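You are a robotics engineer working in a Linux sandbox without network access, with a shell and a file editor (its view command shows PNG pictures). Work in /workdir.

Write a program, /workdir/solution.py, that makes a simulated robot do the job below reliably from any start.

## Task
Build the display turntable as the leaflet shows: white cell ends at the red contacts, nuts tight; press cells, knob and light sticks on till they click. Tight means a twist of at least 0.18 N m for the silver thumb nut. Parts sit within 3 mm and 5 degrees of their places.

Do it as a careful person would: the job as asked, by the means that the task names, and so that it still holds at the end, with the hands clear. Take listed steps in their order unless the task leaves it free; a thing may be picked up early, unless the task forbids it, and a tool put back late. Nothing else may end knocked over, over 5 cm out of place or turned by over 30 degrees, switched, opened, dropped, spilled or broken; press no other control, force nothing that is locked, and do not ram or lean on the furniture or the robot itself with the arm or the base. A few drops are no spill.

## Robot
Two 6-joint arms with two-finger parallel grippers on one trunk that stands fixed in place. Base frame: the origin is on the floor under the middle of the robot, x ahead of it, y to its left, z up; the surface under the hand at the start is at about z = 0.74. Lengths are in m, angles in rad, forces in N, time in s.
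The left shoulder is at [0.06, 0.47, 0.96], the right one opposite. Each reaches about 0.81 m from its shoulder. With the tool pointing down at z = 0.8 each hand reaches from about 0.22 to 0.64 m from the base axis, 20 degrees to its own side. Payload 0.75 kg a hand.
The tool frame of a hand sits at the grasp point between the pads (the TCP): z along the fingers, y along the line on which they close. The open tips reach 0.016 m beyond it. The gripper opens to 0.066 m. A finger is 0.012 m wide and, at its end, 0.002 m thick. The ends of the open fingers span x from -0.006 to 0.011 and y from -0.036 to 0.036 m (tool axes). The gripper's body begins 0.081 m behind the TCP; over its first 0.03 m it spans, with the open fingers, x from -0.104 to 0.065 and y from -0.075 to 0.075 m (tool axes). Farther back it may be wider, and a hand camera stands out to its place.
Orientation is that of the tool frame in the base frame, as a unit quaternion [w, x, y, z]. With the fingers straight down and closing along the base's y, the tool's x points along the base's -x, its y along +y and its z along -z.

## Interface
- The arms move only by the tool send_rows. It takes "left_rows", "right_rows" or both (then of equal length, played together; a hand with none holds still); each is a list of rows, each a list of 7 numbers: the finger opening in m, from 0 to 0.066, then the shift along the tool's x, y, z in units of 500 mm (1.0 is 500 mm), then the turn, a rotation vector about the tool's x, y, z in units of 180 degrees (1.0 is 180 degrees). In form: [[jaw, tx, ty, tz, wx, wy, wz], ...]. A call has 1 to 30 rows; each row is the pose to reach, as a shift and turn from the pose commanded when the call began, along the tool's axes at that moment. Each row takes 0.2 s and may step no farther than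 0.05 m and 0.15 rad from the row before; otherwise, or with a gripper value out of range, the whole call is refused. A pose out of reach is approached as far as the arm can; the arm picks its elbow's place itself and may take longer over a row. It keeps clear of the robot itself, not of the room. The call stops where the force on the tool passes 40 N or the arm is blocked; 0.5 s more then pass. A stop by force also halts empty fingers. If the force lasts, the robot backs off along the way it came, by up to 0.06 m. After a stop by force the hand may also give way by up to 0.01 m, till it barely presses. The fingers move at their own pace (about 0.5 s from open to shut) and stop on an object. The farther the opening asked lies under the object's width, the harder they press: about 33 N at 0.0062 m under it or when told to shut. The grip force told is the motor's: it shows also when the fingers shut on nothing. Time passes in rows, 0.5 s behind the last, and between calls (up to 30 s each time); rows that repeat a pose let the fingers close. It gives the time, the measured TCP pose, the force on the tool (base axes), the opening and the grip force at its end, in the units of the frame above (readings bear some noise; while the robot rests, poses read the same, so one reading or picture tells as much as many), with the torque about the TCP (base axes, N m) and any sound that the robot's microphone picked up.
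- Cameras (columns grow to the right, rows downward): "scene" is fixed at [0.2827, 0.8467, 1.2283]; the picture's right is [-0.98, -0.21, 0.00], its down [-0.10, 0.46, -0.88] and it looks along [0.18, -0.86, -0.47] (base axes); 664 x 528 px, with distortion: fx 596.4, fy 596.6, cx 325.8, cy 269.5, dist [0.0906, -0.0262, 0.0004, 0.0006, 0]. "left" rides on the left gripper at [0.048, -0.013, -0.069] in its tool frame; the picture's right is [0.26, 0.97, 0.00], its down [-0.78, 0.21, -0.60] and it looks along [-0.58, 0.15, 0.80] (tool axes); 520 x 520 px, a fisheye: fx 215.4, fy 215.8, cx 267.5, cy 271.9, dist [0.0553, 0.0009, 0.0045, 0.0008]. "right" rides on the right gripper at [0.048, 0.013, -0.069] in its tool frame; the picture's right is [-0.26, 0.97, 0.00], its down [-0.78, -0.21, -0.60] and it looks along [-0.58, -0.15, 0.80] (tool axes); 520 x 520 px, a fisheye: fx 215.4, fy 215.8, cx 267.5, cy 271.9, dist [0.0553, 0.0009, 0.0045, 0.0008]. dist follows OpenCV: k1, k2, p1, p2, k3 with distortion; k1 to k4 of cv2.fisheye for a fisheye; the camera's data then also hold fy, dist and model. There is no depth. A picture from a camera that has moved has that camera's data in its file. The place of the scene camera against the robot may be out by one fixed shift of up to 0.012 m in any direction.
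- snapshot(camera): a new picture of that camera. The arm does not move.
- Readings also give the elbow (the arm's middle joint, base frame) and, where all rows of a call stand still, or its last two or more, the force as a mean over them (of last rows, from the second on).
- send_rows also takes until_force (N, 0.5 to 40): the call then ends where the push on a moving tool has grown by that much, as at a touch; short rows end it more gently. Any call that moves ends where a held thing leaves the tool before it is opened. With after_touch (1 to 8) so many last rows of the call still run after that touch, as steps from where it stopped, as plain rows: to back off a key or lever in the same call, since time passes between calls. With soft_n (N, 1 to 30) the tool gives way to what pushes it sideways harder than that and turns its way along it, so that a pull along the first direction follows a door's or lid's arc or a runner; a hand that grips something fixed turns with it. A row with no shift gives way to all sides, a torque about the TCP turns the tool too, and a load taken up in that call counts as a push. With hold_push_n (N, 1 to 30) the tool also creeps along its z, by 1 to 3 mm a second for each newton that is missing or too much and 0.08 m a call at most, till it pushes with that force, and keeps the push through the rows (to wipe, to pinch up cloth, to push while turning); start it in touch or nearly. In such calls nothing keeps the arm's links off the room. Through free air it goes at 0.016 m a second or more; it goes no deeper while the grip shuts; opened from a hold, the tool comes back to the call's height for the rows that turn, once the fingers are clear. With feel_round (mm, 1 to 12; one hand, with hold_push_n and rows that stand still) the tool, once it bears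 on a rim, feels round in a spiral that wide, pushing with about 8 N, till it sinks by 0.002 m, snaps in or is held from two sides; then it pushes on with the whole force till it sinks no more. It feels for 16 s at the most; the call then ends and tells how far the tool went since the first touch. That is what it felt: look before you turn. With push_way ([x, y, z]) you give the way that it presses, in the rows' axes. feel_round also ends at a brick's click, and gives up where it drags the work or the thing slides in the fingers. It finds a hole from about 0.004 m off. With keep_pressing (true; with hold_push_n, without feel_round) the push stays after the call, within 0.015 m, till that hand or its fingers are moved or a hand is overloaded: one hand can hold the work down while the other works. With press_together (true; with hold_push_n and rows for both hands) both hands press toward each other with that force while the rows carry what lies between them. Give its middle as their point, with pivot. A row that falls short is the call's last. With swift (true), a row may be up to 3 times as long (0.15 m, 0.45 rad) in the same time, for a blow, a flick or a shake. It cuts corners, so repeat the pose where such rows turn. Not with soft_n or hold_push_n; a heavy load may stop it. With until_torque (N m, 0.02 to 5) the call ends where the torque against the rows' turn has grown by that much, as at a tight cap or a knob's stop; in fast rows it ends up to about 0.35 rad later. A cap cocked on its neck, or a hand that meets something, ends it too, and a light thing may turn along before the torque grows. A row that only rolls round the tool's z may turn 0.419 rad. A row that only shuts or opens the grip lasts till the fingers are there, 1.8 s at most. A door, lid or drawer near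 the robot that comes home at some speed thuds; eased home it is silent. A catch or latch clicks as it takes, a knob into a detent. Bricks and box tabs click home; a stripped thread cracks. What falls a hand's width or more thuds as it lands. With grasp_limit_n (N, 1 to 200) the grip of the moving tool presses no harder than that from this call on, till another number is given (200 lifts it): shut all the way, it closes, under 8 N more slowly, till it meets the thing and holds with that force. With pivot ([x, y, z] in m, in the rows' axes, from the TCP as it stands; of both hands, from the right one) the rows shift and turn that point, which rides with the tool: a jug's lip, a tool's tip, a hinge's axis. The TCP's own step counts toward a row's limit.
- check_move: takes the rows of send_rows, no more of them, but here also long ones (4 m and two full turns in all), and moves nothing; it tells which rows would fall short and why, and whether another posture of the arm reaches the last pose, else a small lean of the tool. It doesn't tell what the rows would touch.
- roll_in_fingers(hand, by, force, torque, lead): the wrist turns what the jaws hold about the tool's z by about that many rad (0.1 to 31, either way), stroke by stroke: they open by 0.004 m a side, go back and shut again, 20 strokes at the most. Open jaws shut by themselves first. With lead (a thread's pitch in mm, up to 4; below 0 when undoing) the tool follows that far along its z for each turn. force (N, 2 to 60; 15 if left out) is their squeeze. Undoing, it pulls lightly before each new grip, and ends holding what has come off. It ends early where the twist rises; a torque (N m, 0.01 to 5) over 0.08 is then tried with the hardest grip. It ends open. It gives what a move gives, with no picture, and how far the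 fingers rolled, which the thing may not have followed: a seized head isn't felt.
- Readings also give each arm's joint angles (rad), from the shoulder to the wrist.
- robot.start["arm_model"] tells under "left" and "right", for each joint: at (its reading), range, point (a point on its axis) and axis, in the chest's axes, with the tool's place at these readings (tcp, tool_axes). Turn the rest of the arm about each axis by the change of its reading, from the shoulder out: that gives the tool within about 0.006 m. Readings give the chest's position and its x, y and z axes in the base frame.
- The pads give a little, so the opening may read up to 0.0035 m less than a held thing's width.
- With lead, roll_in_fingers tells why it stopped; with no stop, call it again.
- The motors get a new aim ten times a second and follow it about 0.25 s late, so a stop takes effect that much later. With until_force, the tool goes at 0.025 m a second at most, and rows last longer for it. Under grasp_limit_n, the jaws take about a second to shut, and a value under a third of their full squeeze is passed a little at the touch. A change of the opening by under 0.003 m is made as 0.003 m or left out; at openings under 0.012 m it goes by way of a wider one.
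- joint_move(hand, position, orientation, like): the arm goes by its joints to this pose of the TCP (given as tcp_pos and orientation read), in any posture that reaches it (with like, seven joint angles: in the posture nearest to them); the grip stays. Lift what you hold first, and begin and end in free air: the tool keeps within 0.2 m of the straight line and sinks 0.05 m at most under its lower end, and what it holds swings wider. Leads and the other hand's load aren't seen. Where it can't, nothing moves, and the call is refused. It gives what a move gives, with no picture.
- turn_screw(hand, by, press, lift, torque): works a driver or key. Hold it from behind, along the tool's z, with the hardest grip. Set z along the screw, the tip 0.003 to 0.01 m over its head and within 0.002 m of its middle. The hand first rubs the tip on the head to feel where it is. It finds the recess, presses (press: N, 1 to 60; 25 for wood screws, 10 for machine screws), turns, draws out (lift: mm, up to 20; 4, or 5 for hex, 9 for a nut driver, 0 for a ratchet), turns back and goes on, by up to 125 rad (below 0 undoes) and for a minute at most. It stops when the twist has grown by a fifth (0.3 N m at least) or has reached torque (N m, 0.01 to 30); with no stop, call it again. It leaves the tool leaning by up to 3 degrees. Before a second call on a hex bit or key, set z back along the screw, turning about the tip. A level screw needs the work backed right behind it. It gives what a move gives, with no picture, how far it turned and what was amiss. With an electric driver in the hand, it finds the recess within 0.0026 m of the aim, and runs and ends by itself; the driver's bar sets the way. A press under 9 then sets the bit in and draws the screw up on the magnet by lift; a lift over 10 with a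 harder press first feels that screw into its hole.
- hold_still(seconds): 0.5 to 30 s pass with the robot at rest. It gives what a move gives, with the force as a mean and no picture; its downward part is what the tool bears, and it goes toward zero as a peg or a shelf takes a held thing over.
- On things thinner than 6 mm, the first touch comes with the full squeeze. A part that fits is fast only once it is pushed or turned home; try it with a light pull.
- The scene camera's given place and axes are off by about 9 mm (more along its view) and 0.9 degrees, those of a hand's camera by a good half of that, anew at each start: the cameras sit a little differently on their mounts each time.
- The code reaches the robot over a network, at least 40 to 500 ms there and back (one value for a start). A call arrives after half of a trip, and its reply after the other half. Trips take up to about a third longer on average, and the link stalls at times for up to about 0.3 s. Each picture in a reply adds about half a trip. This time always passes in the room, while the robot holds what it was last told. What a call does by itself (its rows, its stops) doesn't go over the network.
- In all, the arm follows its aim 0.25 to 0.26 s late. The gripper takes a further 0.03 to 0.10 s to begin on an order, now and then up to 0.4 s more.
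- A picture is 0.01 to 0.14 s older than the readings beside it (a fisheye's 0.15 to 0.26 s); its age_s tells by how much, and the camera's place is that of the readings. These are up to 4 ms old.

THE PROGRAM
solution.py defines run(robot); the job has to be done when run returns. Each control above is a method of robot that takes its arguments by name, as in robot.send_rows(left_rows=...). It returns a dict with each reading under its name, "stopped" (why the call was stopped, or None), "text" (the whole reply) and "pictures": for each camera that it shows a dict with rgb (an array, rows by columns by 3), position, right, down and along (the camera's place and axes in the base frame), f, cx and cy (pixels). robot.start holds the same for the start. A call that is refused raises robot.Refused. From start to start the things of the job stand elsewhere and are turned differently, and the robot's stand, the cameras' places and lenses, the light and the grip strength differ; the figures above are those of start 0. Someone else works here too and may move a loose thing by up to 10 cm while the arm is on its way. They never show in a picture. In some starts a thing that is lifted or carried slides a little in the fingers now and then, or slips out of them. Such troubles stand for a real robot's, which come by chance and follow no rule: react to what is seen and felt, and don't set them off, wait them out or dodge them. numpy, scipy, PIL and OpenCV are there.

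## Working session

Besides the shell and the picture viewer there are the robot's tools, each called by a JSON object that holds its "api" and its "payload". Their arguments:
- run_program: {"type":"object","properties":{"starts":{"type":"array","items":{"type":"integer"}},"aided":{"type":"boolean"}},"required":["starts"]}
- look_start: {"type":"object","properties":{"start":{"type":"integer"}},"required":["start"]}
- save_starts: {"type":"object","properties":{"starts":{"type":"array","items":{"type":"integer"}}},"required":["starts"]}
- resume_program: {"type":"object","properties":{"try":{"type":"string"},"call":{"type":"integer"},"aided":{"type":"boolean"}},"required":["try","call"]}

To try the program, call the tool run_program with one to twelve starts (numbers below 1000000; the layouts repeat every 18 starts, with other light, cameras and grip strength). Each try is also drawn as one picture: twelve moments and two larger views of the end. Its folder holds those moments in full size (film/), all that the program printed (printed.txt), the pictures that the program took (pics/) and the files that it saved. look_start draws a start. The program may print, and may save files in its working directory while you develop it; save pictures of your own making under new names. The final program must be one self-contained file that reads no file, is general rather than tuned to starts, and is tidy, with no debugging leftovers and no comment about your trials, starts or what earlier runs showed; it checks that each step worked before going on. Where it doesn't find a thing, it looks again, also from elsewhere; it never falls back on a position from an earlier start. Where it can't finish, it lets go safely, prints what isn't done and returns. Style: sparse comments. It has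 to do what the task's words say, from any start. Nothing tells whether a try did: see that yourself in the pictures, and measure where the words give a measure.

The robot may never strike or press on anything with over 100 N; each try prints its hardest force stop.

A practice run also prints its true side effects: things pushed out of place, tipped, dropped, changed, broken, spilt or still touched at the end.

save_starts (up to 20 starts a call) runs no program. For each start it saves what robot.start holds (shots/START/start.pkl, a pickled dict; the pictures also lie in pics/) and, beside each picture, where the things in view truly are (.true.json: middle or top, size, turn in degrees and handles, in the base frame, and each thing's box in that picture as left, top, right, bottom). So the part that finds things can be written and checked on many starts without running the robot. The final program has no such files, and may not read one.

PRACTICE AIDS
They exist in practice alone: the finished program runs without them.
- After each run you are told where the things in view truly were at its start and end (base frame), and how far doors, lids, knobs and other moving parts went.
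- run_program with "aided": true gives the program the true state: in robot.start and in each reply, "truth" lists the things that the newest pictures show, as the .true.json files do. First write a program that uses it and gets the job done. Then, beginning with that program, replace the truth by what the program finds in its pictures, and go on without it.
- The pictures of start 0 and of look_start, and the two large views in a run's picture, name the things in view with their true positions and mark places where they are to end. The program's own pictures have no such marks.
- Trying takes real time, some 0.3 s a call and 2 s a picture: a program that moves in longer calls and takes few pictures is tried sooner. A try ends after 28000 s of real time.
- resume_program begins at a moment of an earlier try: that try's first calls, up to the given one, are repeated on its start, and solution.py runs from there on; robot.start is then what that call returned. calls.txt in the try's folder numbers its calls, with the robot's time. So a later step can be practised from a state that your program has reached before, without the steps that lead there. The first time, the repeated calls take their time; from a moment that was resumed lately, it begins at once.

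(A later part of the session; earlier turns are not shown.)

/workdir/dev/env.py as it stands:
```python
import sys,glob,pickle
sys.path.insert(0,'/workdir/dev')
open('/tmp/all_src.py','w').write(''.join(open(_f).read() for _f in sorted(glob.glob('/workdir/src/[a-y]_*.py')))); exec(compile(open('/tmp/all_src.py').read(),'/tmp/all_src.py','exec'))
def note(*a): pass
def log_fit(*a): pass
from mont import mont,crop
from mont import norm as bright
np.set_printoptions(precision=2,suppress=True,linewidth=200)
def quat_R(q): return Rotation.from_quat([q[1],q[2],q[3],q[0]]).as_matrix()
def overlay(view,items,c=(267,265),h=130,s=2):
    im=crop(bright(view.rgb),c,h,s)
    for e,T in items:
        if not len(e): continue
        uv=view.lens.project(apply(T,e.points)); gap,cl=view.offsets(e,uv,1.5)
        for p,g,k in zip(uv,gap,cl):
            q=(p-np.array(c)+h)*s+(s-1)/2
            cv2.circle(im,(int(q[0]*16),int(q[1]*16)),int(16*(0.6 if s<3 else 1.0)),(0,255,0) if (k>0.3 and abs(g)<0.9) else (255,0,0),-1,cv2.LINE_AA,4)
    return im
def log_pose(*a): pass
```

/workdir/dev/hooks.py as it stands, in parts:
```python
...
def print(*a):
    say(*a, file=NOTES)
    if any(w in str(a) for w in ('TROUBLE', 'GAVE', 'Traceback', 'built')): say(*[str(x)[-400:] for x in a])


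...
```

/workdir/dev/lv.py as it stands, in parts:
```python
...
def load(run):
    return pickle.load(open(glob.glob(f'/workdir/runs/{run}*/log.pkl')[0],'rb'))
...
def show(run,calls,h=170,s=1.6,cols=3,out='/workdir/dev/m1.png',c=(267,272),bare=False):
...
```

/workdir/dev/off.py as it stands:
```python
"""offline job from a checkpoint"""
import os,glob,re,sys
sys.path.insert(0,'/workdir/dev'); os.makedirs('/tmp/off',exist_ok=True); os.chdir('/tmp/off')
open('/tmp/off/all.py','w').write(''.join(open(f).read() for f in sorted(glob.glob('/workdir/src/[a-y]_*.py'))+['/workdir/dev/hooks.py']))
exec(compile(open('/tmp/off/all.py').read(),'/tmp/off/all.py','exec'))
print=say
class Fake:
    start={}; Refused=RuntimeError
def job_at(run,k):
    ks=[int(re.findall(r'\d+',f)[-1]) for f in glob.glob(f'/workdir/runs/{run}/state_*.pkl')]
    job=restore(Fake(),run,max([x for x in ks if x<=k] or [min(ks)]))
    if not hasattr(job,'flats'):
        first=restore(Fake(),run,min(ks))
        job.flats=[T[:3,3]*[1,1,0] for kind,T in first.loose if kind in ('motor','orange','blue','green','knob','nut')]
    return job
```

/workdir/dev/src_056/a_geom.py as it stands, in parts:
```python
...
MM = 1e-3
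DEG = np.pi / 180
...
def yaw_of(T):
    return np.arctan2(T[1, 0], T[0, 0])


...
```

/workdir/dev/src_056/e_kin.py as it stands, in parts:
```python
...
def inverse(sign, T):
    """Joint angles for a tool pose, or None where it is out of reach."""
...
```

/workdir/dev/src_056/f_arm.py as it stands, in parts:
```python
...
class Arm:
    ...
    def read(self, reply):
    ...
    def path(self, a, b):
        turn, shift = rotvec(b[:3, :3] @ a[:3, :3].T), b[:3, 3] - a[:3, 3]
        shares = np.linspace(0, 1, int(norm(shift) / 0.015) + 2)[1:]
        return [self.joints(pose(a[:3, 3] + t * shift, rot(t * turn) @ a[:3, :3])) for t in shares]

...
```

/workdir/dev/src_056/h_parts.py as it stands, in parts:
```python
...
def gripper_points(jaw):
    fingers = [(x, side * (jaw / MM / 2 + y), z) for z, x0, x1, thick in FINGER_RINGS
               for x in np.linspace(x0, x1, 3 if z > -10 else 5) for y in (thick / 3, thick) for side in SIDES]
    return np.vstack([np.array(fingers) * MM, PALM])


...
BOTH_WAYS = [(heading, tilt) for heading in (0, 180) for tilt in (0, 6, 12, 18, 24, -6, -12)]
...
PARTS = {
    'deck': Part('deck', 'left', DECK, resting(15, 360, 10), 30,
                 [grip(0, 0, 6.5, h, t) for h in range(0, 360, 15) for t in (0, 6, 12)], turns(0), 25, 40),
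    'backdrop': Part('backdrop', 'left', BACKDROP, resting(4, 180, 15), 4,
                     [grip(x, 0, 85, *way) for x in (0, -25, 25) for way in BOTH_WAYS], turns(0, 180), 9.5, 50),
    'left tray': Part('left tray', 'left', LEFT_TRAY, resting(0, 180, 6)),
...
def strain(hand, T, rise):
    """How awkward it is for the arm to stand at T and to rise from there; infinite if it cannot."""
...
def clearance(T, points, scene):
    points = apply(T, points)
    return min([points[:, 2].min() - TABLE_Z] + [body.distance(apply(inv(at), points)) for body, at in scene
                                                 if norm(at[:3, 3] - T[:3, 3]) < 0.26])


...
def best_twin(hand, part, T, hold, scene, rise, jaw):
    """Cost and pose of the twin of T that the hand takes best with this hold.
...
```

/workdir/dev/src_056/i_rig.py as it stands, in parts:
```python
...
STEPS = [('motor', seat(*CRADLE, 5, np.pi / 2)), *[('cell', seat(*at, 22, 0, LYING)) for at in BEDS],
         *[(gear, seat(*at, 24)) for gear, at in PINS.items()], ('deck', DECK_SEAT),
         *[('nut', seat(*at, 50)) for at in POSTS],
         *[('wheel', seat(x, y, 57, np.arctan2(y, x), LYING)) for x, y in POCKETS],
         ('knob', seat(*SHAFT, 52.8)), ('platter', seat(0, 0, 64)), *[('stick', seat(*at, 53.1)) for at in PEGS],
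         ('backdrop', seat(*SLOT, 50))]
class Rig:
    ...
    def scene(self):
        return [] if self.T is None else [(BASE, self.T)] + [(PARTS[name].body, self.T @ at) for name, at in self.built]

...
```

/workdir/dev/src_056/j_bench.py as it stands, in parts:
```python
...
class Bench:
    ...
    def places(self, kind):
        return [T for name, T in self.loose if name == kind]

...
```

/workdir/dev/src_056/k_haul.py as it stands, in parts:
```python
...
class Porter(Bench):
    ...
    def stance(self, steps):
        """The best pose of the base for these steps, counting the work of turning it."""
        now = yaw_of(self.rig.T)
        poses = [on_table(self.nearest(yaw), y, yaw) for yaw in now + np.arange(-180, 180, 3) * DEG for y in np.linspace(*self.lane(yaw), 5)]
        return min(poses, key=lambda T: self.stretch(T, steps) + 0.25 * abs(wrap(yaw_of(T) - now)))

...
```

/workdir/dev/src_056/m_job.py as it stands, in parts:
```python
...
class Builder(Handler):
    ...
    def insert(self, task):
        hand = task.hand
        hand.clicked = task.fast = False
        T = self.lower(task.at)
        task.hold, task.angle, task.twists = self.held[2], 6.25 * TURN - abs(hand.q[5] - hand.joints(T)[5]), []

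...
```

```bash
cd /workdir; cat dev/hooks.py | cut -c1-200; cat > /tmp/a1.py <<'E'
exec(open('/workdir/dev/off.py').read())
job=job_at('056_start70',58)
print(job.rig.T[:3,3],yaw_of(job.rig.T)/DEG, job.front, job.gap)
goal=job.stance(STEPS[:1]); print(goal[:3,3],yaw_of(goal)/DEG)
T=goal.copy(); T[:3,3]+=np.array([-12.6,5.3,0])*MM; job.rig.T=T
part=PARTS['motor']; g=job.places('motor')[0]; target=T@STEPS[0][1]
print(target[:3,3],yaw_of(target)/DEG,yaw_of(g)/DEG)
for hand in job.hands.values():
  for hold,way in zip(part.grips,BOTH_WAYS):
    a=best_twin(hand,part,g,hold,job.scene(),0.025,part.ajar+0.005)[0]
    b=best_twin(hand,part,target,hold,job.scene(),part.entry+0.012,part.ajar)[0]
    q=inverse(hand.sign,target@hold); q0=inverse(hand.sign,g@hold)
    print(hand.side,way,round(a,2),round(b,2),round(strain(hand,target@hold,0.02),2),round(clearance(target@hold,gripper_points(part.ajar),job.scene())/MM,1), None if q is None else np.round(q,2), None if q0 is None else np.round(q0[5],2))
E
python3 /tmp/a1.py
```

```text
# ================================================================ DEV ONLY
import pickle, time, io, os, traceback
NOTES = open('notes.txt', 'w', buffering=1)
say = print


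def print(*a):
    say(*a, file=NOTES)
    if any(w in str(a) for w in ('TROUBLE', 'GAVE', 'Traceback', 'built')): say(*[str(x)[-400:] for x in a])


np.set_printoptions(precision=2, suppress=True, linewidth=220)


def _fmt(a):
    if isinstance(a, (float, np.floating)):
        return f'{a:.3g}' if abs(a) < 100 else f'{a:.0f}'
    if isinstance(a, np.ndarray):
        return '[' + ' '.join(_fmt(float(x)) if abs(x) < 0.95 and a.size < 3 else f'{x:.1f}' for x in a.ravel()) + ']'
    if isinstance(a, (list, tuple)):
        return '(' + ' '.join(map(_fmt, a)) + ')'
    return str(a)


T0, CAP = time.time(), [3400]


class TimeUp(Exception):
    pass


class Proxy:
    def __init__(self, robot, calls=0):
        self.robot, self.start, self.Refused, self.calls, self.t = robot, robot.start, robot.Refused, calls, 0
        self.truth = robot.start.get('truth', [])
        self.last = robot.start

    def __getattr__(self, name):
        def call(**k):
            o = getattr(self.robot, name)(**k)
            self.calls += 1
            if time.time() - T0 > CAP[0]:
                CAP[0] = 1e9; raise TimeUp('dev time cap')
            self.t = o.get('t', self.t)
            self.last = o
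            if o.get('truth'):
                self.truth = o['truth']
            txt = o.get('text', '')
            extra = [l for l in txt.split('\n') if l and not any(l.startswith(x) for x in ('t:', 'left_', 'right_', 'chest', 'stops so')) and 'joints allow' not in l]
            key = (name, ''.join(c for c in ' '.join(extra) if not c.isdigit() and c not in '-.'))
            if name != 'snapshot' and (o.get('stopped') or extra):
                print(f'   #{self.calls} {name}:', ' | '.join(extra)[:300])
            SEEN.add(key)
            return o
        return call


PROXY, SEEN = [None], set()
LOG = []


def note(*a):
    print(f'{PROXY[0].calls}@{PROXY[0].t:.0f}', *map(_fmt, a))


_locate = locate


def locate(view, body, T, shift, turn, others=(), axes=np.eye(3)):
    f = _locate(view, body, T, shift, turn, others, axes)
    name = next((k for k, v in globals().items() if v is body), '?')
    LOG.append(dict(call=view.call, name=name, prior=T, T=f.T, seen=f.seen, score=f.score, count=f.count, shift=shift, turn=turn,
                    others=[(next((k for k, v in globals().items() if v is b), '?'), at) for b, at in others]))
    return f


def log_fit(view, body, f, others):
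    name = next((k for k, v in globals().items() if v is body), '?')
    LOG.append(dict(call=view.call, name=name, T=view.hand.camera(view.q) @ f.T, seen=f.T, score=f.score, count=f.count,
                    others=[(next((k for k, v in globals().items() if v is b), '?'), at) for b, at in others]))


_look = Hand.look
VIEWS = {}


def _dev_look(self):
    v = _look(self)
    v.call = PROXY[0].calls
    pic = PROXY[0].last['pictures'][self.side]
    VIEWS[v.call] = dict(side=self.side, pic={k: (cv2.imencode('.png', x)[1] if k == 'rgb' else x) for k, x in pic.items()}, q=v.q,
                         cam=self.camera(v.q), mount=self.mount, w=self.width, truth=PROXY[0].truth)
    return v


Hand.look = _dev_look


def _flat(o, memo):
    if isinstance(o, Proxy): return ('@', 'robot')
    if isinstance(o, type): return None
    if isinstance(o, Part): return ('@', 'part', next(k for k, v in PARTS.items() if v is o))
    if isinstance(o, Body): return ('@', 'body', next(k for k, v in globals().items() if v is o))
    if isinstance(o, (Hand, Rig, Bench, Fit, View, Task)):
        if id(o) in memo: return ('@', 'ref', id(o))
        memo.add(id(o))
        d = dict(hand=o.hand, q=o.q) if isinstance(o, View) else o.__dict__
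        return ('@', 'obj', id(o), type(o).__name__, {k: _flat(v, memo) for k, v in d.items()})
    if isinstance(o, (list, tuple)): return type(o)(_flat(x, memo) for x in o)
    if isinstance(o, dict): return {k: _flat(v, memo) for k, v in o.items()}
    return o


def _unflat(o, memo):
    if isinstance(o, tuple) and len(o) > 1 and isinstance(o[0], str) and o[0] == '@':
        if o[1] == 'robot': return PROXY[0]
        if o[1] == 'part': return PARTS[o[2]]
        if o[1] == 'body': return globals()[o[2]]
        if o[1] == 'ref': return memo[o[2]]
        x = memo[o[2]] = object.__new__(globals()[o[3]])
        for k, v in o[4].items(): x.__dict__[k] = _unflat(v, memo)
        return x
    if isinstance(o, (list, tuple)): return type(o)(_unflat(x, memo) for x in o)
    if isinstance(o, dict): return {k: _unflat(v, memo) for k, v in o.items()}
    return o


def checkpoint(job, label='', task=None):
    job.dev_task = task
    pickle.dump(_flat(job, set()), open(f'state_{PROXY[0].calls}.pkl', 'wb'))
    print(f'== {PROXY[0].calls} t={PROXY[0].t:.0f} {label}')


def restore(robot, folder, call):
    PROXY[0] = Proxy(robot, call)
    job = _unflat(pickle.load(open(f'/workdir/runs/{folder}/state_{call}.pkl', 'rb')), {})
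    job.faults = Trouble, robot.Refused, ValueError, IndexError
    return job


def truths(name, truth=None):
    return [t for t in (truth or PROXY[0].truth) if t['name'] == name]


def run(robot):
    PROXY[0] = Proxy(robot)
    try:
        main(robot)
    except Exception:
        print('Traceback', traceback.format_exc()[-900:])
    pickle.dump((LOG, VIEWS), open('log.pkl', 'wb')); pickle.dump(MOVES, open('moves.pkl', 'wb'))


def take(job, i):
    kind, at = STEPS[i]; part = PARTS[kind]; hand = job.hands[part.side]
    at = job.fetch(kind, at)
    return hand, part, at


MOVES = []
_play = play


def play(plans, **k):
    before = {a: (a.q.copy(), a.aim.copy()) for a in plans}
    ok = _play(plans, **k)
    for a in plans:
        MOVES.append(dict(call=PROXY[0].calls, t=PROXY[0].t, side=a.side, q0=before[a][0], aim0=before[a][1], aims=np.array(plans[a]), q=a.q.copy(), ok=ok,
                          force=a.force, torque=a.torque, w=a.width, offset=a.offset))
    return ok


def said(n=400):
    txt = PROXY[0].last.get('text', '')
    print('   >', ' | '.join(l for l in txt.split('\n') if l and not any(l.startswith(x) for x in ('t:', 'left', 'right', 'chest')))[:n])


def tell(name, side):
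    o = PROXY[0].snapshot(camera=side)
    print('   truth', [(t['centre'], t['tilt'], t['yaw']) for t in o['truth'] if t['name'] == name])


def finish(job, i, hand, part, at):
    job.check(hand, part, at); job.rig.built.append((STEPS[i][0], at)); checkpoint(job, f'done {i}')


def catch_up(job, folder, call):
    """after restore from an earlier checkpoint: take the arms' state at this call"""
    PROXY[0].calls = call
    for m in pickle.load(open(f'/workdir/runs/{folder}/moves.pkl', 'rb')):
        if m['call'] <= call:
            h = job.hands[m['side']]; h.aim = m['aims'][-1]; h.q = m['q']
    for h in job.hands.values():
        if f'{h.side}_tcp_pos' in PROXY[0].start: h.read(PROXY[0].start)


INJECT = dict(share=None)
_play2 = play


def play(plans, **k):
    """dev: lets go of the part partway through the next long move"""
    share = INJECT['share']
    if share is None or len(plans) > 1 or len(next(iter(plans.values()))) < INJECT.get('least', 6):
        return _play2(plans, **k)
    INJECT['share'] = None
    (arm, aims), = plans.items()
    n = max(min(int(share * len(aims)), len(aims) - 2), 0)
    if n > 26:
        _play2({arm: aims[:n - 26]}); aims, n = aims[n - 26:], 26
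    rows = arm.rows(aims[:n + 2])
    arm.jaw = min(arm.width + 0.008, OPEN)
    for r in rows[n:]: r[0] = float(arm.jaw)
    arm.read(arm.robot.send_rows(**{f'{arm.side}_rows': rows})); arm.aim = aims[:n + 2][-1]
    raise Stopped(f'INJECTED at {n} of {len(aims)}')


NAMES = dict(motor='gear motor', cell='round cell', orange='orange gear', blue='blue gear', green='green gear', deck='plywood deck', nut='silver thumb nut',
             wheel='red wheel', knob='speed knob', platter='round platter', stick='light stick', backdrop='green backdrop')


_adopt = Bench.adopt


def _dev_adopt(self, kind, found):
    _adopt(self, kind, found)
    if self.front and found:
        T = max(found, key=lambda f: f[0])[1]; c = apply(T, PARTS[kind].body.middle)
        ts = sorted(truths(NAMES[kind]), key=lambda t: norm(np.array(t['centre']) - c))
        note('ADOPT', kind, c / MM, 'tilt', lean_of(T) / DEG, *(('true off', (c - ts[0]['centre']) / MM, 'tilt', ts[0]['tilt']) if ts else ()))


Bench.adopt = _dev_adopt


POSES = []


def log_pose(*a):
    POSES.append(a)
[ 0.48 -0.03  0.74] 149.40507722121285 0.29 (np.float64(-0.16975139050330026), np.float64(0.13416207748103764))
[ 0.4  -0.03  0.74] 149.40507722121285
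[0.33 0.02 0.74] -120.59492277878718 28.98621001491228
left (0, 0) inf 1.59 0.15 2.4 [ 1.03  0.86  1.21 -0.    1.07 -1.08] None
left (0, 6) inf 1.57 0.24 2.5 [ 0.99  0.83  1.27  0.11  0.99 -1.17] None
left (0, 12) inf 1.64 0.49 2.8 [ 0.95  0.81  1.33  0.24  0.93 -1.29] None
left (0, 18) inf 1.81 0.87 3.1 [ 0.91  0.79  1.38  0.38  0.88 -1.42] None
left (0, 24) inf 2.11 1.41 3.5 [ 0.88  0.79  1.42  0.53  0.86 -1.57] None
left (0, -6) inf 1.33 0.2 2.8 [ 1.06  0.9   1.13 -0.1   1.16 -1.  ] None
left (0, -12) inf 1.9 0.39 2.3 [ 1.1   0.95  1.04 -0.19  1.26 -0.94] None
left (180, 0) inf 1.29 0.54 3.4 [ 1.02  0.86  1.22 -0.    1.06  2.06] None
left (180, 6) inf 1.44 0.65 3.3 [ 1.06  0.9   1.15 -0.1   1.16  2.14] None
left (180, 12) inf 1.23 0.89 4.3 [ 1.09  0.94  1.06 -0.19  1.26  2.2 ] None
left (180, 18) inf 1.8 1.26 3.8 [ 1.12  1.    0.96 -0.27  1.36  2.24] None
left (180, 24) inf 2.58 1.83 3.4 [ 1.15  1.07  0.85 -0.34  1.48  2.27] None
left (180, -6) inf 1.23 0.56 3.5 [0.98 0.83 1.28 0.11 0.99 1.96] None
left (180, -12) inf 1.26 0.71 3.8 [0.95 0.81 1.34 0.24 0.92 1.84] None
right (0, 0) 0.26 inf inf 2.4 [ 1.06  0.97  1.    0.    1.18 -3.12] -0.02
right (0, 6) 0.37 inf inf 2.5 [ 1.06  1.08  0.78  0.    1.39 -3.12] -0.02
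right (0, 12) 0.62 inf inf 2.8 [ 1.06  1.25  0.43  0.    1.66 -3.12] -0.03
right (0, 18) 1.01 inf inf 3.1 None -0.05
right (0, 24) 1.56 inf inf 3.5 None -0.18
right (0, -6) 0.37 inf inf 2.8 [ 1.06  0.89  1.17 -0.    0.98 -3.12] -0.01
right (0, -12) 0.62 inf inf 2.3 [ 1.06  0.82  1.31 -0.01  0.8  -3.11] -0.01
right (180, 0) inf 0.75 0.0 3.4 [1.06 0.99 0.96 0.   1.19 0.02] 3.12
right (180, 6) inf 0.86 0.07 3.3 [ 1.06  0.9   1.14 -0.    1.    0.02] 3.13
right (180, 12) inf 0.61 0.27 4.3 [ 1.06  0.83  1.29 -0.01  0.82  0.03] 3.13
right (180, 18) inf 1.16 0.62 3.8 [ 1.06  0.78  1.41 -0.01  0.64  0.03] 3.13
right (180, 24) inf 1.85 1.1 3.4 [ 1.06  0.74  1.53 -0.02  0.46  0.04] 3.13
right (180, -6) inf inf inf 3.5 [1.06 1.1  0.74 0.   1.41 0.02] 3.12
right (180, -12) inf inf inf 3.8 [1.06 1.34 0.26 0.   1.75 0.02] 3.11
```

```bash
cd /workdir; grep -n "FAILED" runs/056_start67/notes.txt; awk -F@ '($1+0>=985 && $1+0<=1095) || /^==/' runs/056_start67/notes.txt | cut -c1-190 | sed -n 8,100p
```

```text
260:1090@2081 #### FAILED wheel the wheel is nowhere to be seen
== 302 t=533 entered
== 308 t=540 done 3
== 323 t=566 entered
== 329 t=573 done 4
== 345 t=602 entered
== 351 t=609 done 5
== 379 t=664 entered
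== 385 t=671 done 6
== 424 t=738 entered
== 483 t=850 done 7
== 547 t=960 entered
== 612 t=1077 done 8
== 657 t=1162 entered
== 721 t=1278 done 9
== 738 t=1307 entered
== 797 t=1415 done 10
== 810 t=1438 entered
== 816 t=1445 done 11
== 864 t=1540 entered
== 870 t=1547 done 12
== 883 t=1571 entered
== 889 t=1578 done 13
1026@1943 TROUBLE the wheel is nowhere to be seen 
1038@1963   suspect wheel [339.2 80.1 751.0] 2 1
1066@2028   suspect wheel [318.6 -18.4 798.5] 1 1
1090@2081 TROUBLE the wheel is nowhere to be seen 
1090@2081 #### FAILED wheel the wheel is nowhere to be seen
== 1095 t=2089 done 14
1095@2089 #### case knob
== 1142 t=2170 entered
== 1146 t=2176 done 15
== 1161 t=2203 entered
== 1167 t=2210 done 16
== 1194 t=2256 entered
== 1198 t=2261 done 17
== 1293 t=2437 entered
== 1297 t=2442 done 18
== 1315 t=2471 entered
== 1356 t=2535 done 19
```

```bash
cd /workdir; sed -n '/^== 889/,/^== 1095/p' runs/056_start67/notes.txt | cut -c1-190; cat dev/lv.py | head -40
```

```text
== 889 t=1578 done 13
889@1578 no hold wheel [339.1 80.0 749.0]
892@1592   suspect wheel [343.4 79.0 745.7] 1 1
905@1620 found wheel 0.45@342,80,748
905@1620 ADOPT wheel [341.7 80.5 747.6] tilt 90 true off [3.7 4.5 -3.4] tilt 142
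905@1620 no hold wheel [341.7 80.5 747.6]
909@1636   suspect wheel [340.4 80.5 751.0] 2 1
922@1664 found wheel 0.37@340,83,749
922@1664 ADOPT wheel [339.9 82.7 748.9] tilt 0.0723 true off [1.9 6.7 -2.1] tilt 142
922@1664 no hold wheel [339.9 82.7 748.9]
926@1702   suspect wheel [342.2 79.6 745.7] 1 1
954@1768   suspect wheel [313.0 -17.2 798.2] 1 1
978@1826 found wheel 0.29@340,81,749
978@1826 ADOPT wheel [340.4 80.9 748.9] tilt 90 true off [2.4 4.9 -2.1] tilt 142
978@1826 no hold wheel [340.4 80.9 748.9]
982@1843   suspect wheel [339.4 79.2 751.0] 2 1
1026@1943 TROUBLE the wheel is nowhere to be seen 
1038@1963   suspect wheel [339.2 80.1 751.0] 2 1
1066@2028   suspect wheel [318.6 -18.4 798.5] 1 1
1090@2081 TROUBLE the wheel is nowhere to be seen 
1090@2081 #### FAILED wheel the wheel is nowhere to be seen
== 1095 t=2089 done 14
"""lv.py run call [call...] : overlays of the fits logged for these snapshot calls -> dev/m1.png"""
from env import *
import sys
def load(run):
    return pickle.load(open(glob.glob(f'/workdir/runs/{run}*/log.pkl')[0],'rb'))
def getview(v):
    pic=dict(v['pic']); pic['rgb']=cv2.imdecode(pic['rgb'],1)
    return View(pic,finger_blockers(v['mount'],v['w']))
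def show(run,calls,h=170,s=1.6,cols=3,out='/workdir/dev/m1.png',c=(267,272),bare=False):
    LOG,V=load(run); ims=[];labs=[]
    for k in calls:
        k=max(x for x in V if x<=k); v=V[k]; view=getview(v); items=[]; lab=f'{k}'
        last={}
        for l in LOG:
            if l['call']==k: last[(l['name'],tuple((l['T'][:2,3]*40).round()))]=l
        for l in last.values():
            back=inv(v['cam'])
            oth=[(TABLE,back@TABLE_TOP)]+[(globals()[n],back@at) for n,at in l['others'] if n!='?']
            if l['name']!='?': items.append((view.edges(globals()[l['name']],l['seen'],oth),l['seen'])); lab+=f" {l['name'][:5]} {l['score']:.2f}"
        ims.append(overlay(view,[] if bare else items,c,h,s)); labs.append(lab)
    mont(ims,out,min(cols,len(ims)),labs)
if __name__=='__main__':
    a=[x for x in sys.argv[2:] if '=' not in x]; kw={x.split('=')[0]:eval(x.split('=')[1]) for x in sys.argv[2:] if '=' in x}
    show(sys.argv[1],[int(x) for x in a],**kw)
```

```bash
cd /workdir; sed -n '/^== 797/,/^== 870/p' runs/056_start67/notes.txt | cut -c1-170; cd dev; python3 lv.py 056_start67 892 894 896 909 911 913 bare=True h=200 s=1.2
```

```text
== 797 t=1415 done 10
800@1421 pick wheel 0.999 42 [-1.4 3.2 -0.2] lean 2 skew 0 left
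803@1426   gripped [0.2 -0.3 0.2] 15.1
807@1434   in hand 0.991 28 [-0.2 -0.3 1.0] [0.3 -0.3 -0.2]
807@1434   base 0.785 553 [-0.7 -0.4 0.4]
809@1437   peck [-0.4 1.0 8.5] [-1.1 -0.0 0.8] 1.6
== 810 t=1438 entered
816@1445   check 0.723 44 [0.2 0.5 1.0] [0.7 0.3 -0.0]
== 816 t=1445 done 11
816@1445 #### case wheel
819@1452 pick wheel 1 49 [-1.0 2.5 -0.0] lean 2 skew 0 left
823@1458   gripped [-1.1 0.9 -1.2] 15.1
825@1465 TROUBLE INJECTED at 21 of 36 
838@1488   suspect wheel [339.0 79.9 751.0] 2 1
844@1497 found wheel 0.70@339,80,749
844@1497 ADOPT wheel [339.1 80.0 749.0] tilt 90 true off [1.1 4.0 -2.0] tilt 142
847@1513 pick wheel 0.982 55 [-1.3 3.8 -0.2] lean 2 skew 0 left
853@1521   gripped [1.5 -1.1 -1.2] 15.1
858@1533   in hand 0.691 23 [0.5 -0.1 0.7] [0.1 0.0 -0.1]
858@1533   base 0.721 487 [-0.1 1.2 -0.3]
862@1538   peck [-1.2 -0.0 8.8] [0.2 -1.1 2.3] 2.3
863@1539     rub [-0.5 -0.8 0.4]
== 864 t=1540 entered
870@1547   check 1 29 [0.1 -0.4 0.8] [-0.0 -0.4 -0.0]
870@1547 #### RECOVERED wheel
== 870 t=1547 done 12
```

View /workdir/dev/m1.png

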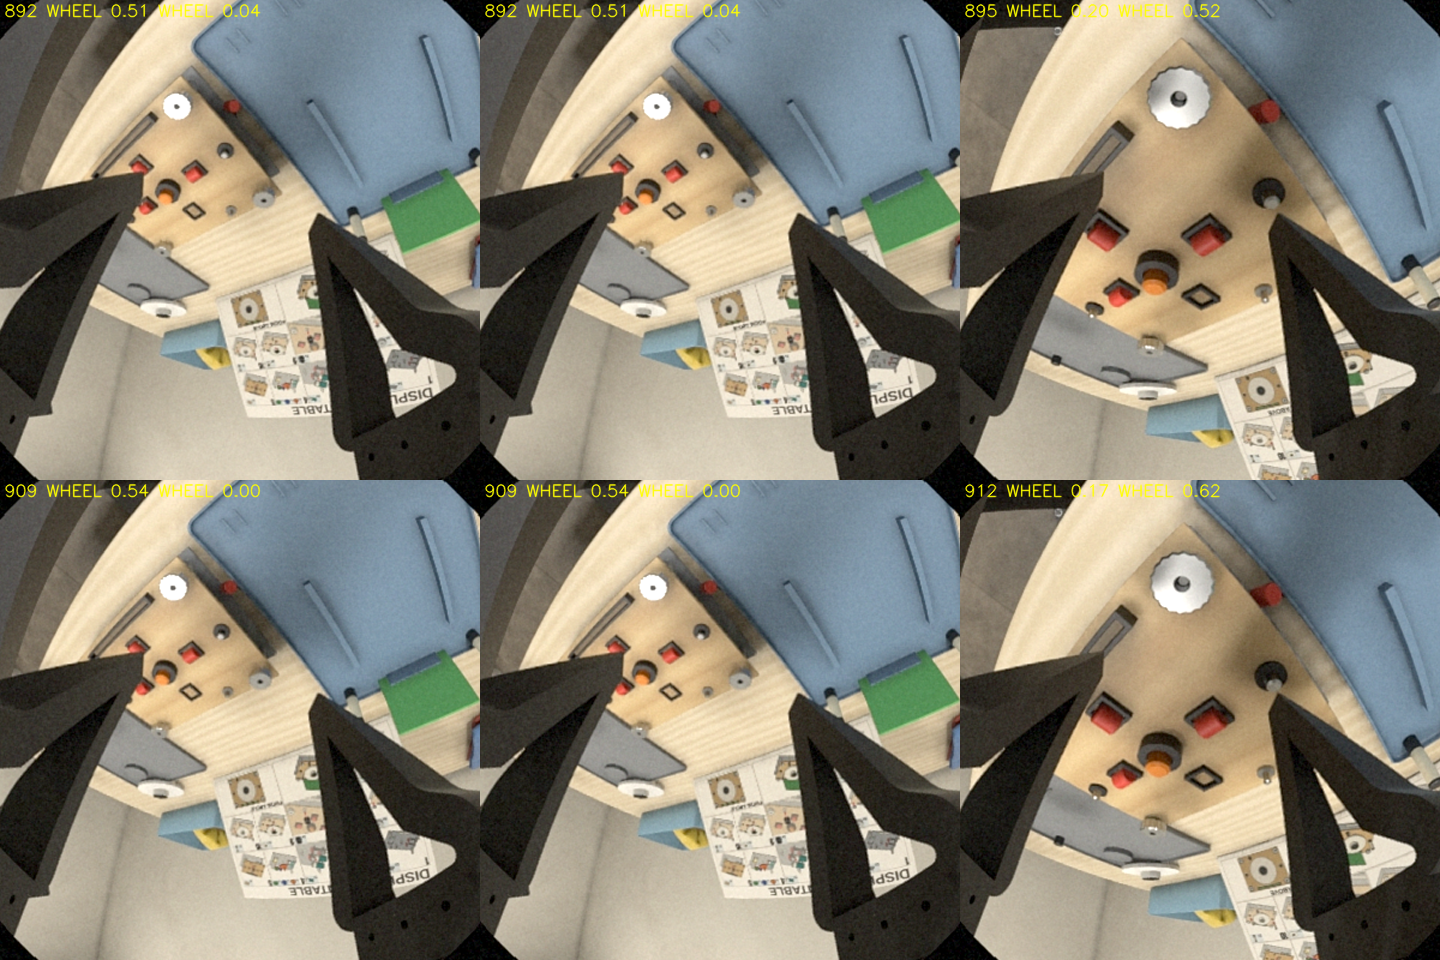

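```bash
cd /workdir; for s in 65 71 72; do echo "--- $s"; sed -n '/#### case deck/,$p' runs/056_start$s/notes.txt | cut -c1-170 | head -34; done
```

```text
--- 65
492@930 #### case deck
499@947 pick deck 0.924 600 [2.3 -3.3 -7.1] lean 6.03 skew 0 left
505@956   gripped [-0.7 0.4 -0.5] 29.5
508@967 TROUBLE INJECTED at 26 of 30 
517@984   suspect deck [357.3 -56.6 817.3] 1 0
523@994 found deck 0.89@372,-31,809
523@994 ADOPT deck [371.7 -29.8 817.4] tilt 7.44 true off [6.7 0.2 -1.6] tilt 8
523@994 no hold deck [371.8 -30.9 808.7]
526@1008   suspect deck [359.1 -55.2 822.8] 1 0
532@1018 found deck 0.72@372,-31,809
532@1018 ADOPT deck [371.9 -29.5 817.9] tilt 7.48 true off [6.9 0.5 -1.1] tilt 8
532@1018 no hold deck [371.9 -30.6 809.2]
535@1031   suspect deck [359.3 -56.0 822.9] 1 0
541@1042 found deck 0.58@372,-31,808
541@1042 ADOPT deck [371.9 -29.6 817.0] tilt 7.38 true off [6.9 0.4 -2.0] tilt 8
541@1042 no hold deck [371.9 -30.8 808.2]
544@1056   suspect deck [358.7 -56.1 822.6] 1 0
558@1092 found deck 0.40@372,-31,809 -0.10@386,-51,787
558@1092 ADOPT deck [371.7 -29.8 817.5] tilt 7.45 true off [6.7 0.2 -1.5] tilt 8
558@1092 no hold deck [371.8 -30.9 808.8]
561@1098   suspect deck [358.9 -56.2 821.2] 1 0
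600@1198   suspect deck [368.2 120.7 753.6] 1 0
614@1234 found deck 0.24@372,-31,808
614@1234 ADOPT deck [371.9 -29.8 816.4] tilt 7.25 true off [6.9 0.2 -2.6] tilt 8
614@1234 no hold deck [371.9 -30.9 807.6]
617@1242   suspect deck [359.1 -56.1 821.8] 1 0
656@1343   suspect deck [368.3 120.7 753.6] 1 0
670@1378 found deck 0.26@372,-31,809
670@1378 ADOPT deck [372.0 -29.5 817.6] tilt 7.38 true off [7.0 0.5 -1.4] tilt 8
670@1378 no hold deck [372.0 -30.6 808.8]
673@1386   suspect deck [358.8 -56.1 822.8] 1 0
712@1488   suspect deck [366.4 120.9 753.7] 1 0
726@1525 found deck 0.27@372,-31,808
726@1525 ADOPT deck [371.7 -29.9 817.2] tilt 7.37 true off [6.7 0.1 -1.8] tilt 8
--- 71
486@816 #### case deck
493@831 pick deck 0.943 608 [-1.6 -1.2 -0.9] lean 0.0769 skew 0 left
499@839   gripped [-0.0 0.2 0.9] 27.3
503@847   in hand 0.848 463 [-1.4 0.5 -0.8] [0.0 -0.3 5.7]
503@847   base 0.848 463 [0.0 0.0 0.0]
504@849 TROUBLE INJECTED at 1 of 4 
512@857   suspect deck [364.0 68.9 785.3] 1 0
518@865 found deck 0.75@360,52,795
518@865 ADOPT deck [360.3 52.3 803.9] tilt 0.785 true off [-4.7 3.3 -4.1] tilt 0
518@865 no hold deck [360.3 52.2 795.1]
521@878   suspect deck [363.5 69.5 785.2] 1 0
527@886 found deck 0.59@360,52,795
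527@886 ADOPT deck [360.2 52.0 804.0] tilt 1.07 true off [-4.8 3.0 -4.0] tilt 0
527@886 no hold deck [360.2 51.9 795.2]
530@899   suspect deck [363.5 70.8 785.3] 1 0
572@992 found deck 0.29@360,51,792
572@992 ADOPT deck [360.3 51.1 801.0] tilt 2.3 true off [-4.7 2.1 -7.0] tilt 0
572@992 no hold deck [360.4 50.8 792.3]
576@1004   suspect deck [363.9 70.0 785.2] 1 0
618@1096 found deck 0.33@360,52,796
618@1096 ADOPT deck [359.9 52.5 804.5] tilt 0.764 true off [-5.1 3.5 -3.5] tilt 0
618@1096 no hold deck [359.9 52.4 795.7]
622@1107   suspect deck [363.6 71.4 785.3] 1 0
664@1201 TROUBLE the deck is nowhere to be seen 
685@1233 TROUBLE the base is nowhere to be seen 
705@1260 TROUBLE the base is nowhere to be seen 
725@1286 TROUBLE the base is nowhere to be seen 
725@1286 #### FAILED deck the base is nowhere to be seen
--- 72
408@682 #### case deck
415@696 pick deck 0.945 585 [-1.9 0.9 0.8] lean 0.367 skew 0 left
420@703   gripped [-0.5 -0.4 -1.7] 28.3
424@711   in hand 0.365 426 [-0.3 0.2 -0.6] [0.7 1.9 5.5]
424@711   in hand 0.837 430 [0.8 -0.3 -0.3] [-0.2 0.6 7.5]
424@711   base 0.837 430 [0.0 0.0 0.0]
425@713 TROUBLE INJECTED at 2 of 4 
433@722   suspect deck [362.3 71.1 784.6] 1 0
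439@730 found deck 0.71@356,51,794
439@730 ADOPT deck [356.4 51.4 802.9] tilt 1.6 true off [-2.6 -5.6 -5.1] tilt 0
439@730 no hold deck [356.4 51.1 794.1]
442@743   suspect deck [363.6 71.6 784.6] 1 0
448@750 found deck 0.61@356,52,796
448@750 ADOPT deck [356.5 52.2 804.6] tilt 0.85 true off [-2.5 -4.8 -3.4] tilt 0
448@750 no hold deck [356.5 52.1 795.8]
451@763   suspect deck [361.8 72.6 784.6] 1 0
493@857 found deck 0.31@357,51,793
493@857 ADOPT deck [356.6 51.1 801.8] tilt 1.94 true off [-2.4 -5.9 -6.2] tilt 0
493@857 no hold deck [356.6 50.8 793.0]
497@868   suspect deck [362.2 71.5 784.6] 1 0
539@961 TROUBLE the deck is nowhere to be seen 
560@993 TROUBLE the base is nowhere to be seen 
580@1019 TROUBLE the base is nowhere to be seen 
600@1044 TROUBLE the base is nowhere to be seen 
600@1044 #### FAILED deck the base is nowhere to be seen
```

```bash
cd /workdir; cat src/b_models.py | cut -c1-220; cat src/i_rig.py
```

```text
# ---------------------------------------------------------------- the kit (mm)

FLOOR = np.array([0.3, 0.28, 0.26])


def box(x0, x1, y0, y1, z0, z1, colour):
    return [min(x0, x1), min(y0, y1), z0, max(x0, x1), max(y0, y1), z1, 0, *colour]


def rod(x, y, r, z0, z1, colour):
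    return [x - r, y - r, z0, x + r, y + r, z1, 1, *colour]


class Body:
    """Boxes and upright cylinders. Those given as vague hide what lies behind them, but show no edges."""

    def __init__(self, *pieces, vague=(), shade=0.55, step=3.0):
        a, self.sharp = np.array([*pieces, *vague], float), len(pieces)
        self.lo, self.hi, self.round, self.colour = a[:, :3] * MM, a[:, 3:6] * MM, a[:, 6] > 0, a[:, 7:]
        self.shade, self.step, self.marks = shade, step * MM, None
        self.middle, self.size = self.corners().mean(0), norm(np.ptp(self.corners(), axis=0)) / 2

    def cast(self, origin, rays):
        """Distance and colour of what each ray hits."""
        rays = np.where(np.abs(rays) < 1e-9, 1e-9, rays).astype(np.float32)
        lo, hi = (self.lo - origin).astype(np.float32), (self.hi - origin).astype(np.float32)
        near, far = [], []
        for k in range(3):
            a, b = lo[:, k] / rays[:, [k]], hi[:, k] / rays[:, [k]]
            near.append(np.minimum(a, b))
            far.append(np.maximum(a, b))
        enter, leave = np.maximum(near[0], near[1]), np.minimum(far[0], far[1])
        middle, radius = (lo + hi)[self.round, :2] / 2, (hi - lo)[self.round, 0] / 2
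        flat = (rays[:, :2] ** 2).sum(1, keepdims=True)
        t = rays[:, :2] @ middle.T / flat
        half = t * t - ((middle ** 2).sum(1) - radius ** 2) / flat
        half = np.where(half > 0, np.sqrt(np.abs(half)), -1)
        enter[:, self.round], leave[:, self.round] = t - half, t + half
        first = np.maximum(enter, near[2])
        first[(first > np.minimum(leave, far[2])) | (first < 0)] = 9
        hit = np.arange(len(rays)), first.argmin(1)
        return first[hit], self.colour[hit[1]] * np.where(near[2][hit] > enter[hit], 1, self.shade)[:, None]

    def distance(self, points):
        """Roughly how far the nearest of the points is from the body."""
        offset, half = points[:, None] - (self.lo + self.hi) / 2, (self.hi - self.lo) / 2
        gap = np.abs(offset) - half
        flat = np.where(self.round, norm(offset[..., :2]) - half[:, 0], gap[..., :2].max(-1))
        return np.maximum(flat, gap[..., 2]).min()

    def pieces(self, shift):
        """Its sharp and its vague pieces, shifted."""
        return np.split(np.c_[(self.lo + shift) / MM, (self.hi + shift) / MM, self.round, self.colour], [self.sharp])

    def corners(self):
        lo, hi = self.lo.min(0), self.hi.max(0)
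        return np.array([(x, y, z) for x in (lo[0], hi[0]) for y in (lo[1], hi[1]) for z in (lo[2], hi[2])])

    def ticks(self, length):
        n = int(np.clip(length / self.step, 1, 12 + length / self.step / 2))
        return (np.arange(n) + 0.5) / n

    def fixed_marks(self):
        marks = []
        for i, size in enumerate(self.hi - self.lo):
            levels = (0, 1) if size[2] > 0.5 * MM else (1,)
            if self.round[i]:
                for a in self.ticks(max(np.pi * size[0], 14 * self.step)) * 2 * np.pi:
                    c, s = np.cos(a), np.sin(a)
                    marks += [[i, 0.5 + c / 2, 0.5 + s / 2, z, -s, c, 0] for z in levels]
                continue
            for t in self.ticks(size[0]):
                marks += [[i, t, y, z, 1, 0, 0] for y in (0, 1) for z in levels]
            for t in self.ticks(size[1]):
                marks += [[i, x, t, z, 0, 1, 0] for x in (0, 1) for z in levels]
            for t in self.ticks(size[2]) if size[2] > 4 * MM else ():
                marks += [[i, x, y, t, 0, 0, 1] for x in (0, 1) for y in (0, 1)]
        return marks

    @cached_property
    def centroid(self):
        volumes = np.prod(self.hi - self.lo, axis=1)
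        return volumes @ (self.lo + self.hi) / 2 / volumes.sum()

    @cached_property
    def rim(self):
        return self.outline(np.ones(3))[0]

    def outline(self, eye):
        """Points and tangents of all edges, and of the cylinders' silhouettes as seen from eye."""
        if self.marks is None:
            self.marks = np.array(self.fixed_marks())
        size, marks = self.hi - self.lo, [self.marks]
        for i in np.flatnonzero(self.round & (size[:, 2] > 2 * MM)):
            to_eye = (eye - self.lo[i] - size[i] / 2)[:2]
            spread = np.arccos(min(size[i, 0] / 2 / norm(to_eye), 1))
            for a in np.arctan2(to_eye[1], to_eye[0]) + np.array([-spread, spread]):
                marks.append([[i, 0.5 + np.cos(a) / 2, 0.5 + np.sin(a) / 2, t, 0, 0, 1] for t in self.ticks(size[i, 2])])
        marks = np.vstack(marks)
        marks = marks[marks[:, 0] < self.sharp]
        i = marks[:, 0].astype(int)
        return self.lo[i] + size[i] * marks[:, 1:4], marks[:, 4:]


WOOD, PLY, PLATE, STEEL = (0.8, 0.72, 0.56), (0.76, 0.61, 0.39), (0.48, 0.49, 0.51), (0.48, 0.48, 0.48)
BLACK, WHITE, RED, HOLE = (0.14, 0.14, 0.14), (0.9, 0.9, 0.86), (0.68, 0.21, 0.17), (0.12, 0.09, 0.06)
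YELLOW, TEAL, BLUE, GREEN = (0.81, 0.66, 0.22), (0.16, 0.42, 0.39), (0.23, 0.33, 0.58), (0.21, 0.48, 0.23)
ORANGE, CREAM, SILVER = (0.9, 0.45, 0.14), (0.8, 0.77, 0.62), (0.65, 0.64, 0.6)
GREY, SLATE, GLOSS = (0.42, 0.42, 0.41), (0.33, 0.42, 0.5), (0.2, 0.2, 0.2)

SIDES = (-1, 1)
POSTS = [(90 * i, 68 * j) for i in SIDES for j in SIDES]
PINS = {'orange': (0, 0), 'blue': (22.5, 39), 'green': (58.4, 42.8)}
CRADLE, BEDS = (67.25, -4.3), [(-68, 22), (-68, -22)]
POCKETS, PEGS, SHAFT, SLOT = [(44, 0), (0, 44), (-44, 0), (0, -44)], [(-88, 0), (88, 0)], (40, -70), (0, 74.5)


def frame(x, y, a, b, wall, z0, z1, colour=BLACK):
    return [piece for k in SIDES for piece in (box(x + k * a, x + k * (a + wall), y - b - wall, y + b + wall, z0, z1, colour),
                                               box(x - a, x + a, y + k * b, y + k * (b + wall), z0, z1, colour))]


def tray(colour):
    return Body(box(-163.7, 163.7, -128.7, 128.7, 0, 4, colour), *frame(0, 0, 163.7, 128.7, 2.6, 0, 11.5, colour), shade=0.7, step=5)


def cradle(x, y):
    ends = [box(x - 17.6, x + 17.6, y + 30 * j, y + 32.6 * j, 5, 12.5, BLACK) for j in SIDES]
    return ends + [box(x + 15 * i, x + 17.6 * i, y + 12.4 * j, y + 30 * j, 5, 12.5, BLACK) for i in SIDES for j in SIDES]


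def cell_holder(x, y):
    contacts = [box(x + 26.1 * i, x + 29.6 * i, y - 7.5, y + 7.5, 5, 26.8, RED if i > 0 else BLACK) for i in SIDES]
    clips = [box(x + 16.3 * i, x + 21.8 * i, y + 13.45 * j, y + 16 * j, 5, 22, BLACK) for i in SIDES for j in SIDES]
    return [box(x - 22, x + 22, y - 7, y + 7, 5, 9.2, BLACK), *contacts, *clips]


def idler(radius, colour):
    return Body(rod(0, 0, radius, 0, 7, colour), rod(0, 0, 7.9, 7, 19.8, colour), rod(0, 0, 3.25, -0.05, 19.85, BLACK), step=2)


TABLE = Body(box(-2000, 2000, -2000, 2000, -20, 0, WOOD))
LEFT_TRAY, RIGHT_TRAY = tray(SLATE), tray(GREY)
BASE = Body(box(-105, 105, -85, 85, 0, 5, PLATE), box(-35, 35, -79, -65, 5, 5.2, WHITE),
            *[rod(*at, *size, STEEL) for at in POSTS for size in ((6.9, 5, 45), (2.85, 45, 59))],
            *[rod(*at, *size, STEEL) for at in PINS.values() for size in ((5.9, 5, 23), (2.85, 23, 39))],
            *cradle(*CRADLE), *cell_holder(*BEDS[0]), *cell_holder(*BEDS[1]))
DECK = Body(box(-105, 105, -85, 85, 0, 5, PLY), rod(0, 0, 14.9, 5, 15.7, BLACK), *frame(*SLOT, 56.2, 2.7, 2.85, 5, 14.5),
            *[rod(*at, 3.6, 5, 5.05, HOLE) for at in POSTS],
            *[piece for x, y in POCKETS for piece in frame(x, y, *((8.7, 7.45) if x else (7.45, 8.7)), 2.85, 5, 9.5)],
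            *[rod(*at, 8.8, 5, 8.1, BLACK) for at in PEGS], rod(*SHAFT, 7, 5, 7.8, STEEL), rod(*SHAFT, 2.6, 7.8, 17.6, STEEL),
            vague=[rod(*at, 3.55, 8.1, 16, GLOSS) for at in PEGS])
MOTOR = Body(box(-29, 29, -13.9, 13.9, 0, 15, YELLOW), box(-24.4, 2.3, -10.3, 10.3, 15, 15.1, WHITE),
             rod(20.5, 0, 7.9, 15, 24.8, WHITE), step=2)
CELL = Body(rod(0, 0, 12.5, -24.7, 10.5, TEAL), rod(0, 0, 13.1, 10.5, 24.2, WHITE), shade=0.9, step=2)
ORANGE_GEAR = Body(rod(0, 0, 30.1, 0, 7, ORANGE), rod(0, 0, 7.9, 7, 45, ORANGE), rod(0, 0, 3.25, -0.05, 0, BLACK), shade=1, step=2)
BLUE_GEAR, GREEN_GEAR = idler(15.4, BLUE), idler(21.4, GREEN)
NUT = Body(rod(0, 0, 12.2, 15.8, 16, SILVER), rod(0, 0, 3, 16, 16.05, BLACK), vague=[rod(0, 0, 6, 0, 6, SILVER)], step=2)
WHEEL = Body(rod(0, 0, 6.85, -7.6, 7.6, RED), shade=1, step=1.5)
KNOB = Body(rod(0, 0, 9.95, 0, 15.8, GLOSS), rod(0, 0, 3, -0.05, 0, (0.03, 0.03, 0.03)), shade=0.5, step=2)
PLATTER = Body(rod(0, 0, 62.8, 0, 6, WHITE), rod(0, 0, 21.7, 6, 23.7, WHITE), rod(0, 0, 19.6, 23.7, 24, GLOSS), shade=1)
STICK = Body(rod(0, 0, 8.8, 0, 18.6, BLACK), rod(0, 0, 7.9, 18.6, 59.4, CREAM), rod(0, 0, 8.15, 59.4, 62.3, BLACK), shade=0.8, step=1.5)
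BACKDROP = Body(box(-54.9, 54.9, -1.95, 1.95, 0, 99.7, GREEN), shade=1, step=2)


# ---------------------------------------------------------------- the turntable

DECK_SEAT = pose([0, 0, 45 * MM])


def seat(x, y, z, yaw=0.0, lay=np.eye(4)):
    return pose(np.array([x, y, z]) * MM, rot_z(yaw)) @ lay


STEPS = [('motor', seat(*CRADLE, 5, np.pi / 2)), *[('cell', seat(*at, 22, 0, LYING)) for at in BEDS],
         *[(gear, seat(*at, 24)) for gear, at in PINS.items()], ('deck', DECK_SEAT),
         *[('nut', seat(*at, 50)) for at in POSTS],
         *[('wheel', seat(x, y, 57, np.arctan2(y, x), LYING)) for x, y in POCKETS],
         ('knob', seat(*SHAFT, 52.8)), ('platter', seat(0, 0, 64)), *[('stick', seat(*at, 53.1)) for at in PEGS],
         ('backdrop', seat(*SLOT, 50))]


class Rig:
    """The base and what has been built on it."""

    def __init__(self):
        self.T, self.built = None, []

    def count(self, kind):
        return sum(name == kind for name, _ in self.built)

    def scene(self):
        return [] if self.T is None else [(BASE, self.T)] + [(PARTS[name].body, self.T @ at) for name, at in self.built]

    def face(self):
        """The body by which the rig is recognised, and the things that only stand behind or before it."""
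        if not self.count('deck'):
            return BASE, [(PARTS[name].body, at) for name, at in self.built]
        firm = ('deck', 'nut', 'knob')
        sharp, vague = zip(*(PARTS[name].body.pieces(at[:3, 3]) for name, at in self.built if name in firm))
        rest = [(PARTS[name].body, at) for name, at in self.built if name not in firm]
        return Body(*np.vstack(sharp), vague=np.vstack(vague)), [(BASE, np.eye(4)), *rest]

    def fit(self, view, T, shift, turn, others=()):
        body, rest = self.face()
        return locate(view, body, T, shift, turn, [*((other, T @ at) for other, at in rest), *others])

    def see(self, view, shift=3.0, turn=1.5, others=()):
        """Refits the pose from a view; tells whether that worked."""
        found = self.fit(view, on_table(*self.T[:2, 3], yaw_of(self.T)), [shift, shift, 0.8], [0.4, 0.4, turn], others)
        if found.score > 0.45:
            self.T = found.T
        return found.score > 0.45

    def search(self, view, centre, reach):
        """The best fit anywhere within reach of centre, or None."""
        body, at = (DECK, DECK_SEAT) if self.count('deck') else (BASE, np.eye(4))
        guesses = spot(view, body, headings(TABLE_TOP @ at, 360, 10), [WOOD], centre, reach)[:2]
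        fits = [self.fit(view, T @ inv(at) @ twin, 8, [3, 3, 5]) for _, T in guesses for twin in turns(0, 180)]
        return max((found for found in fits if found.score > 0.45), key=lambda found: found.score, default=None)
```

```bash
cd /workdir/dev; python3 - <<'E'
import pickle,glob
for s,c in ((71,518),(72,439),(65,523)):
    LOG,V=pickle.load(open(f'/workdir/runs/056_start{s}/log.pkl','rb'))
    k=max(x for x in V if x<=c)
    print(s,k,[x for x in V if c-30<x<=c],[(t['name'],t['centre'],t['yaw'],t['tilt']) for t in V[k]['truth'] if 'deck' in t['name'] or 'base' in t['name']])
E
python3 - <<'E'
import sys; sys.path.insert(0,'/workdir/dev')
import lv,cv2,numpy as np
ims=[]
for s,cs in ((71,(503,515,518)),(72,(424,436,439)),(65,(517,520,523))):
    lv.show(f'056_start{s}',cs,h=200,s=1.2,out='/tmp/r.png',bare=False); ims.append(cv2.imread('/tmp/r.png'))
cv2.imwrite('/workdir/dev/m1.png',np.vstack(ims))
E
```

```text
71 518 [490, 493, 503, 512, 515, 518] [('turntable base', [0.364, 0.05, 0.77], -93.0, 0), ('plywood deck', [0.365, 0.049, 0.808], -99.0, 0)]
72 439 [412, 415, 424, 433, 436, 439] [('turntable base', [0.36, 0.058, 0.77], -96.0, 0), ('plywood deck', [0.359, 0.057, 0.808], -104.0, 0)]
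65 523 [495, 499, 517, 520, 523] [('turntable base', [0.358, -0.044, 0.77], 92.0, 0), ('plywood deck', [0.365, -0.03, 0.819], 100.0, 8)]
```

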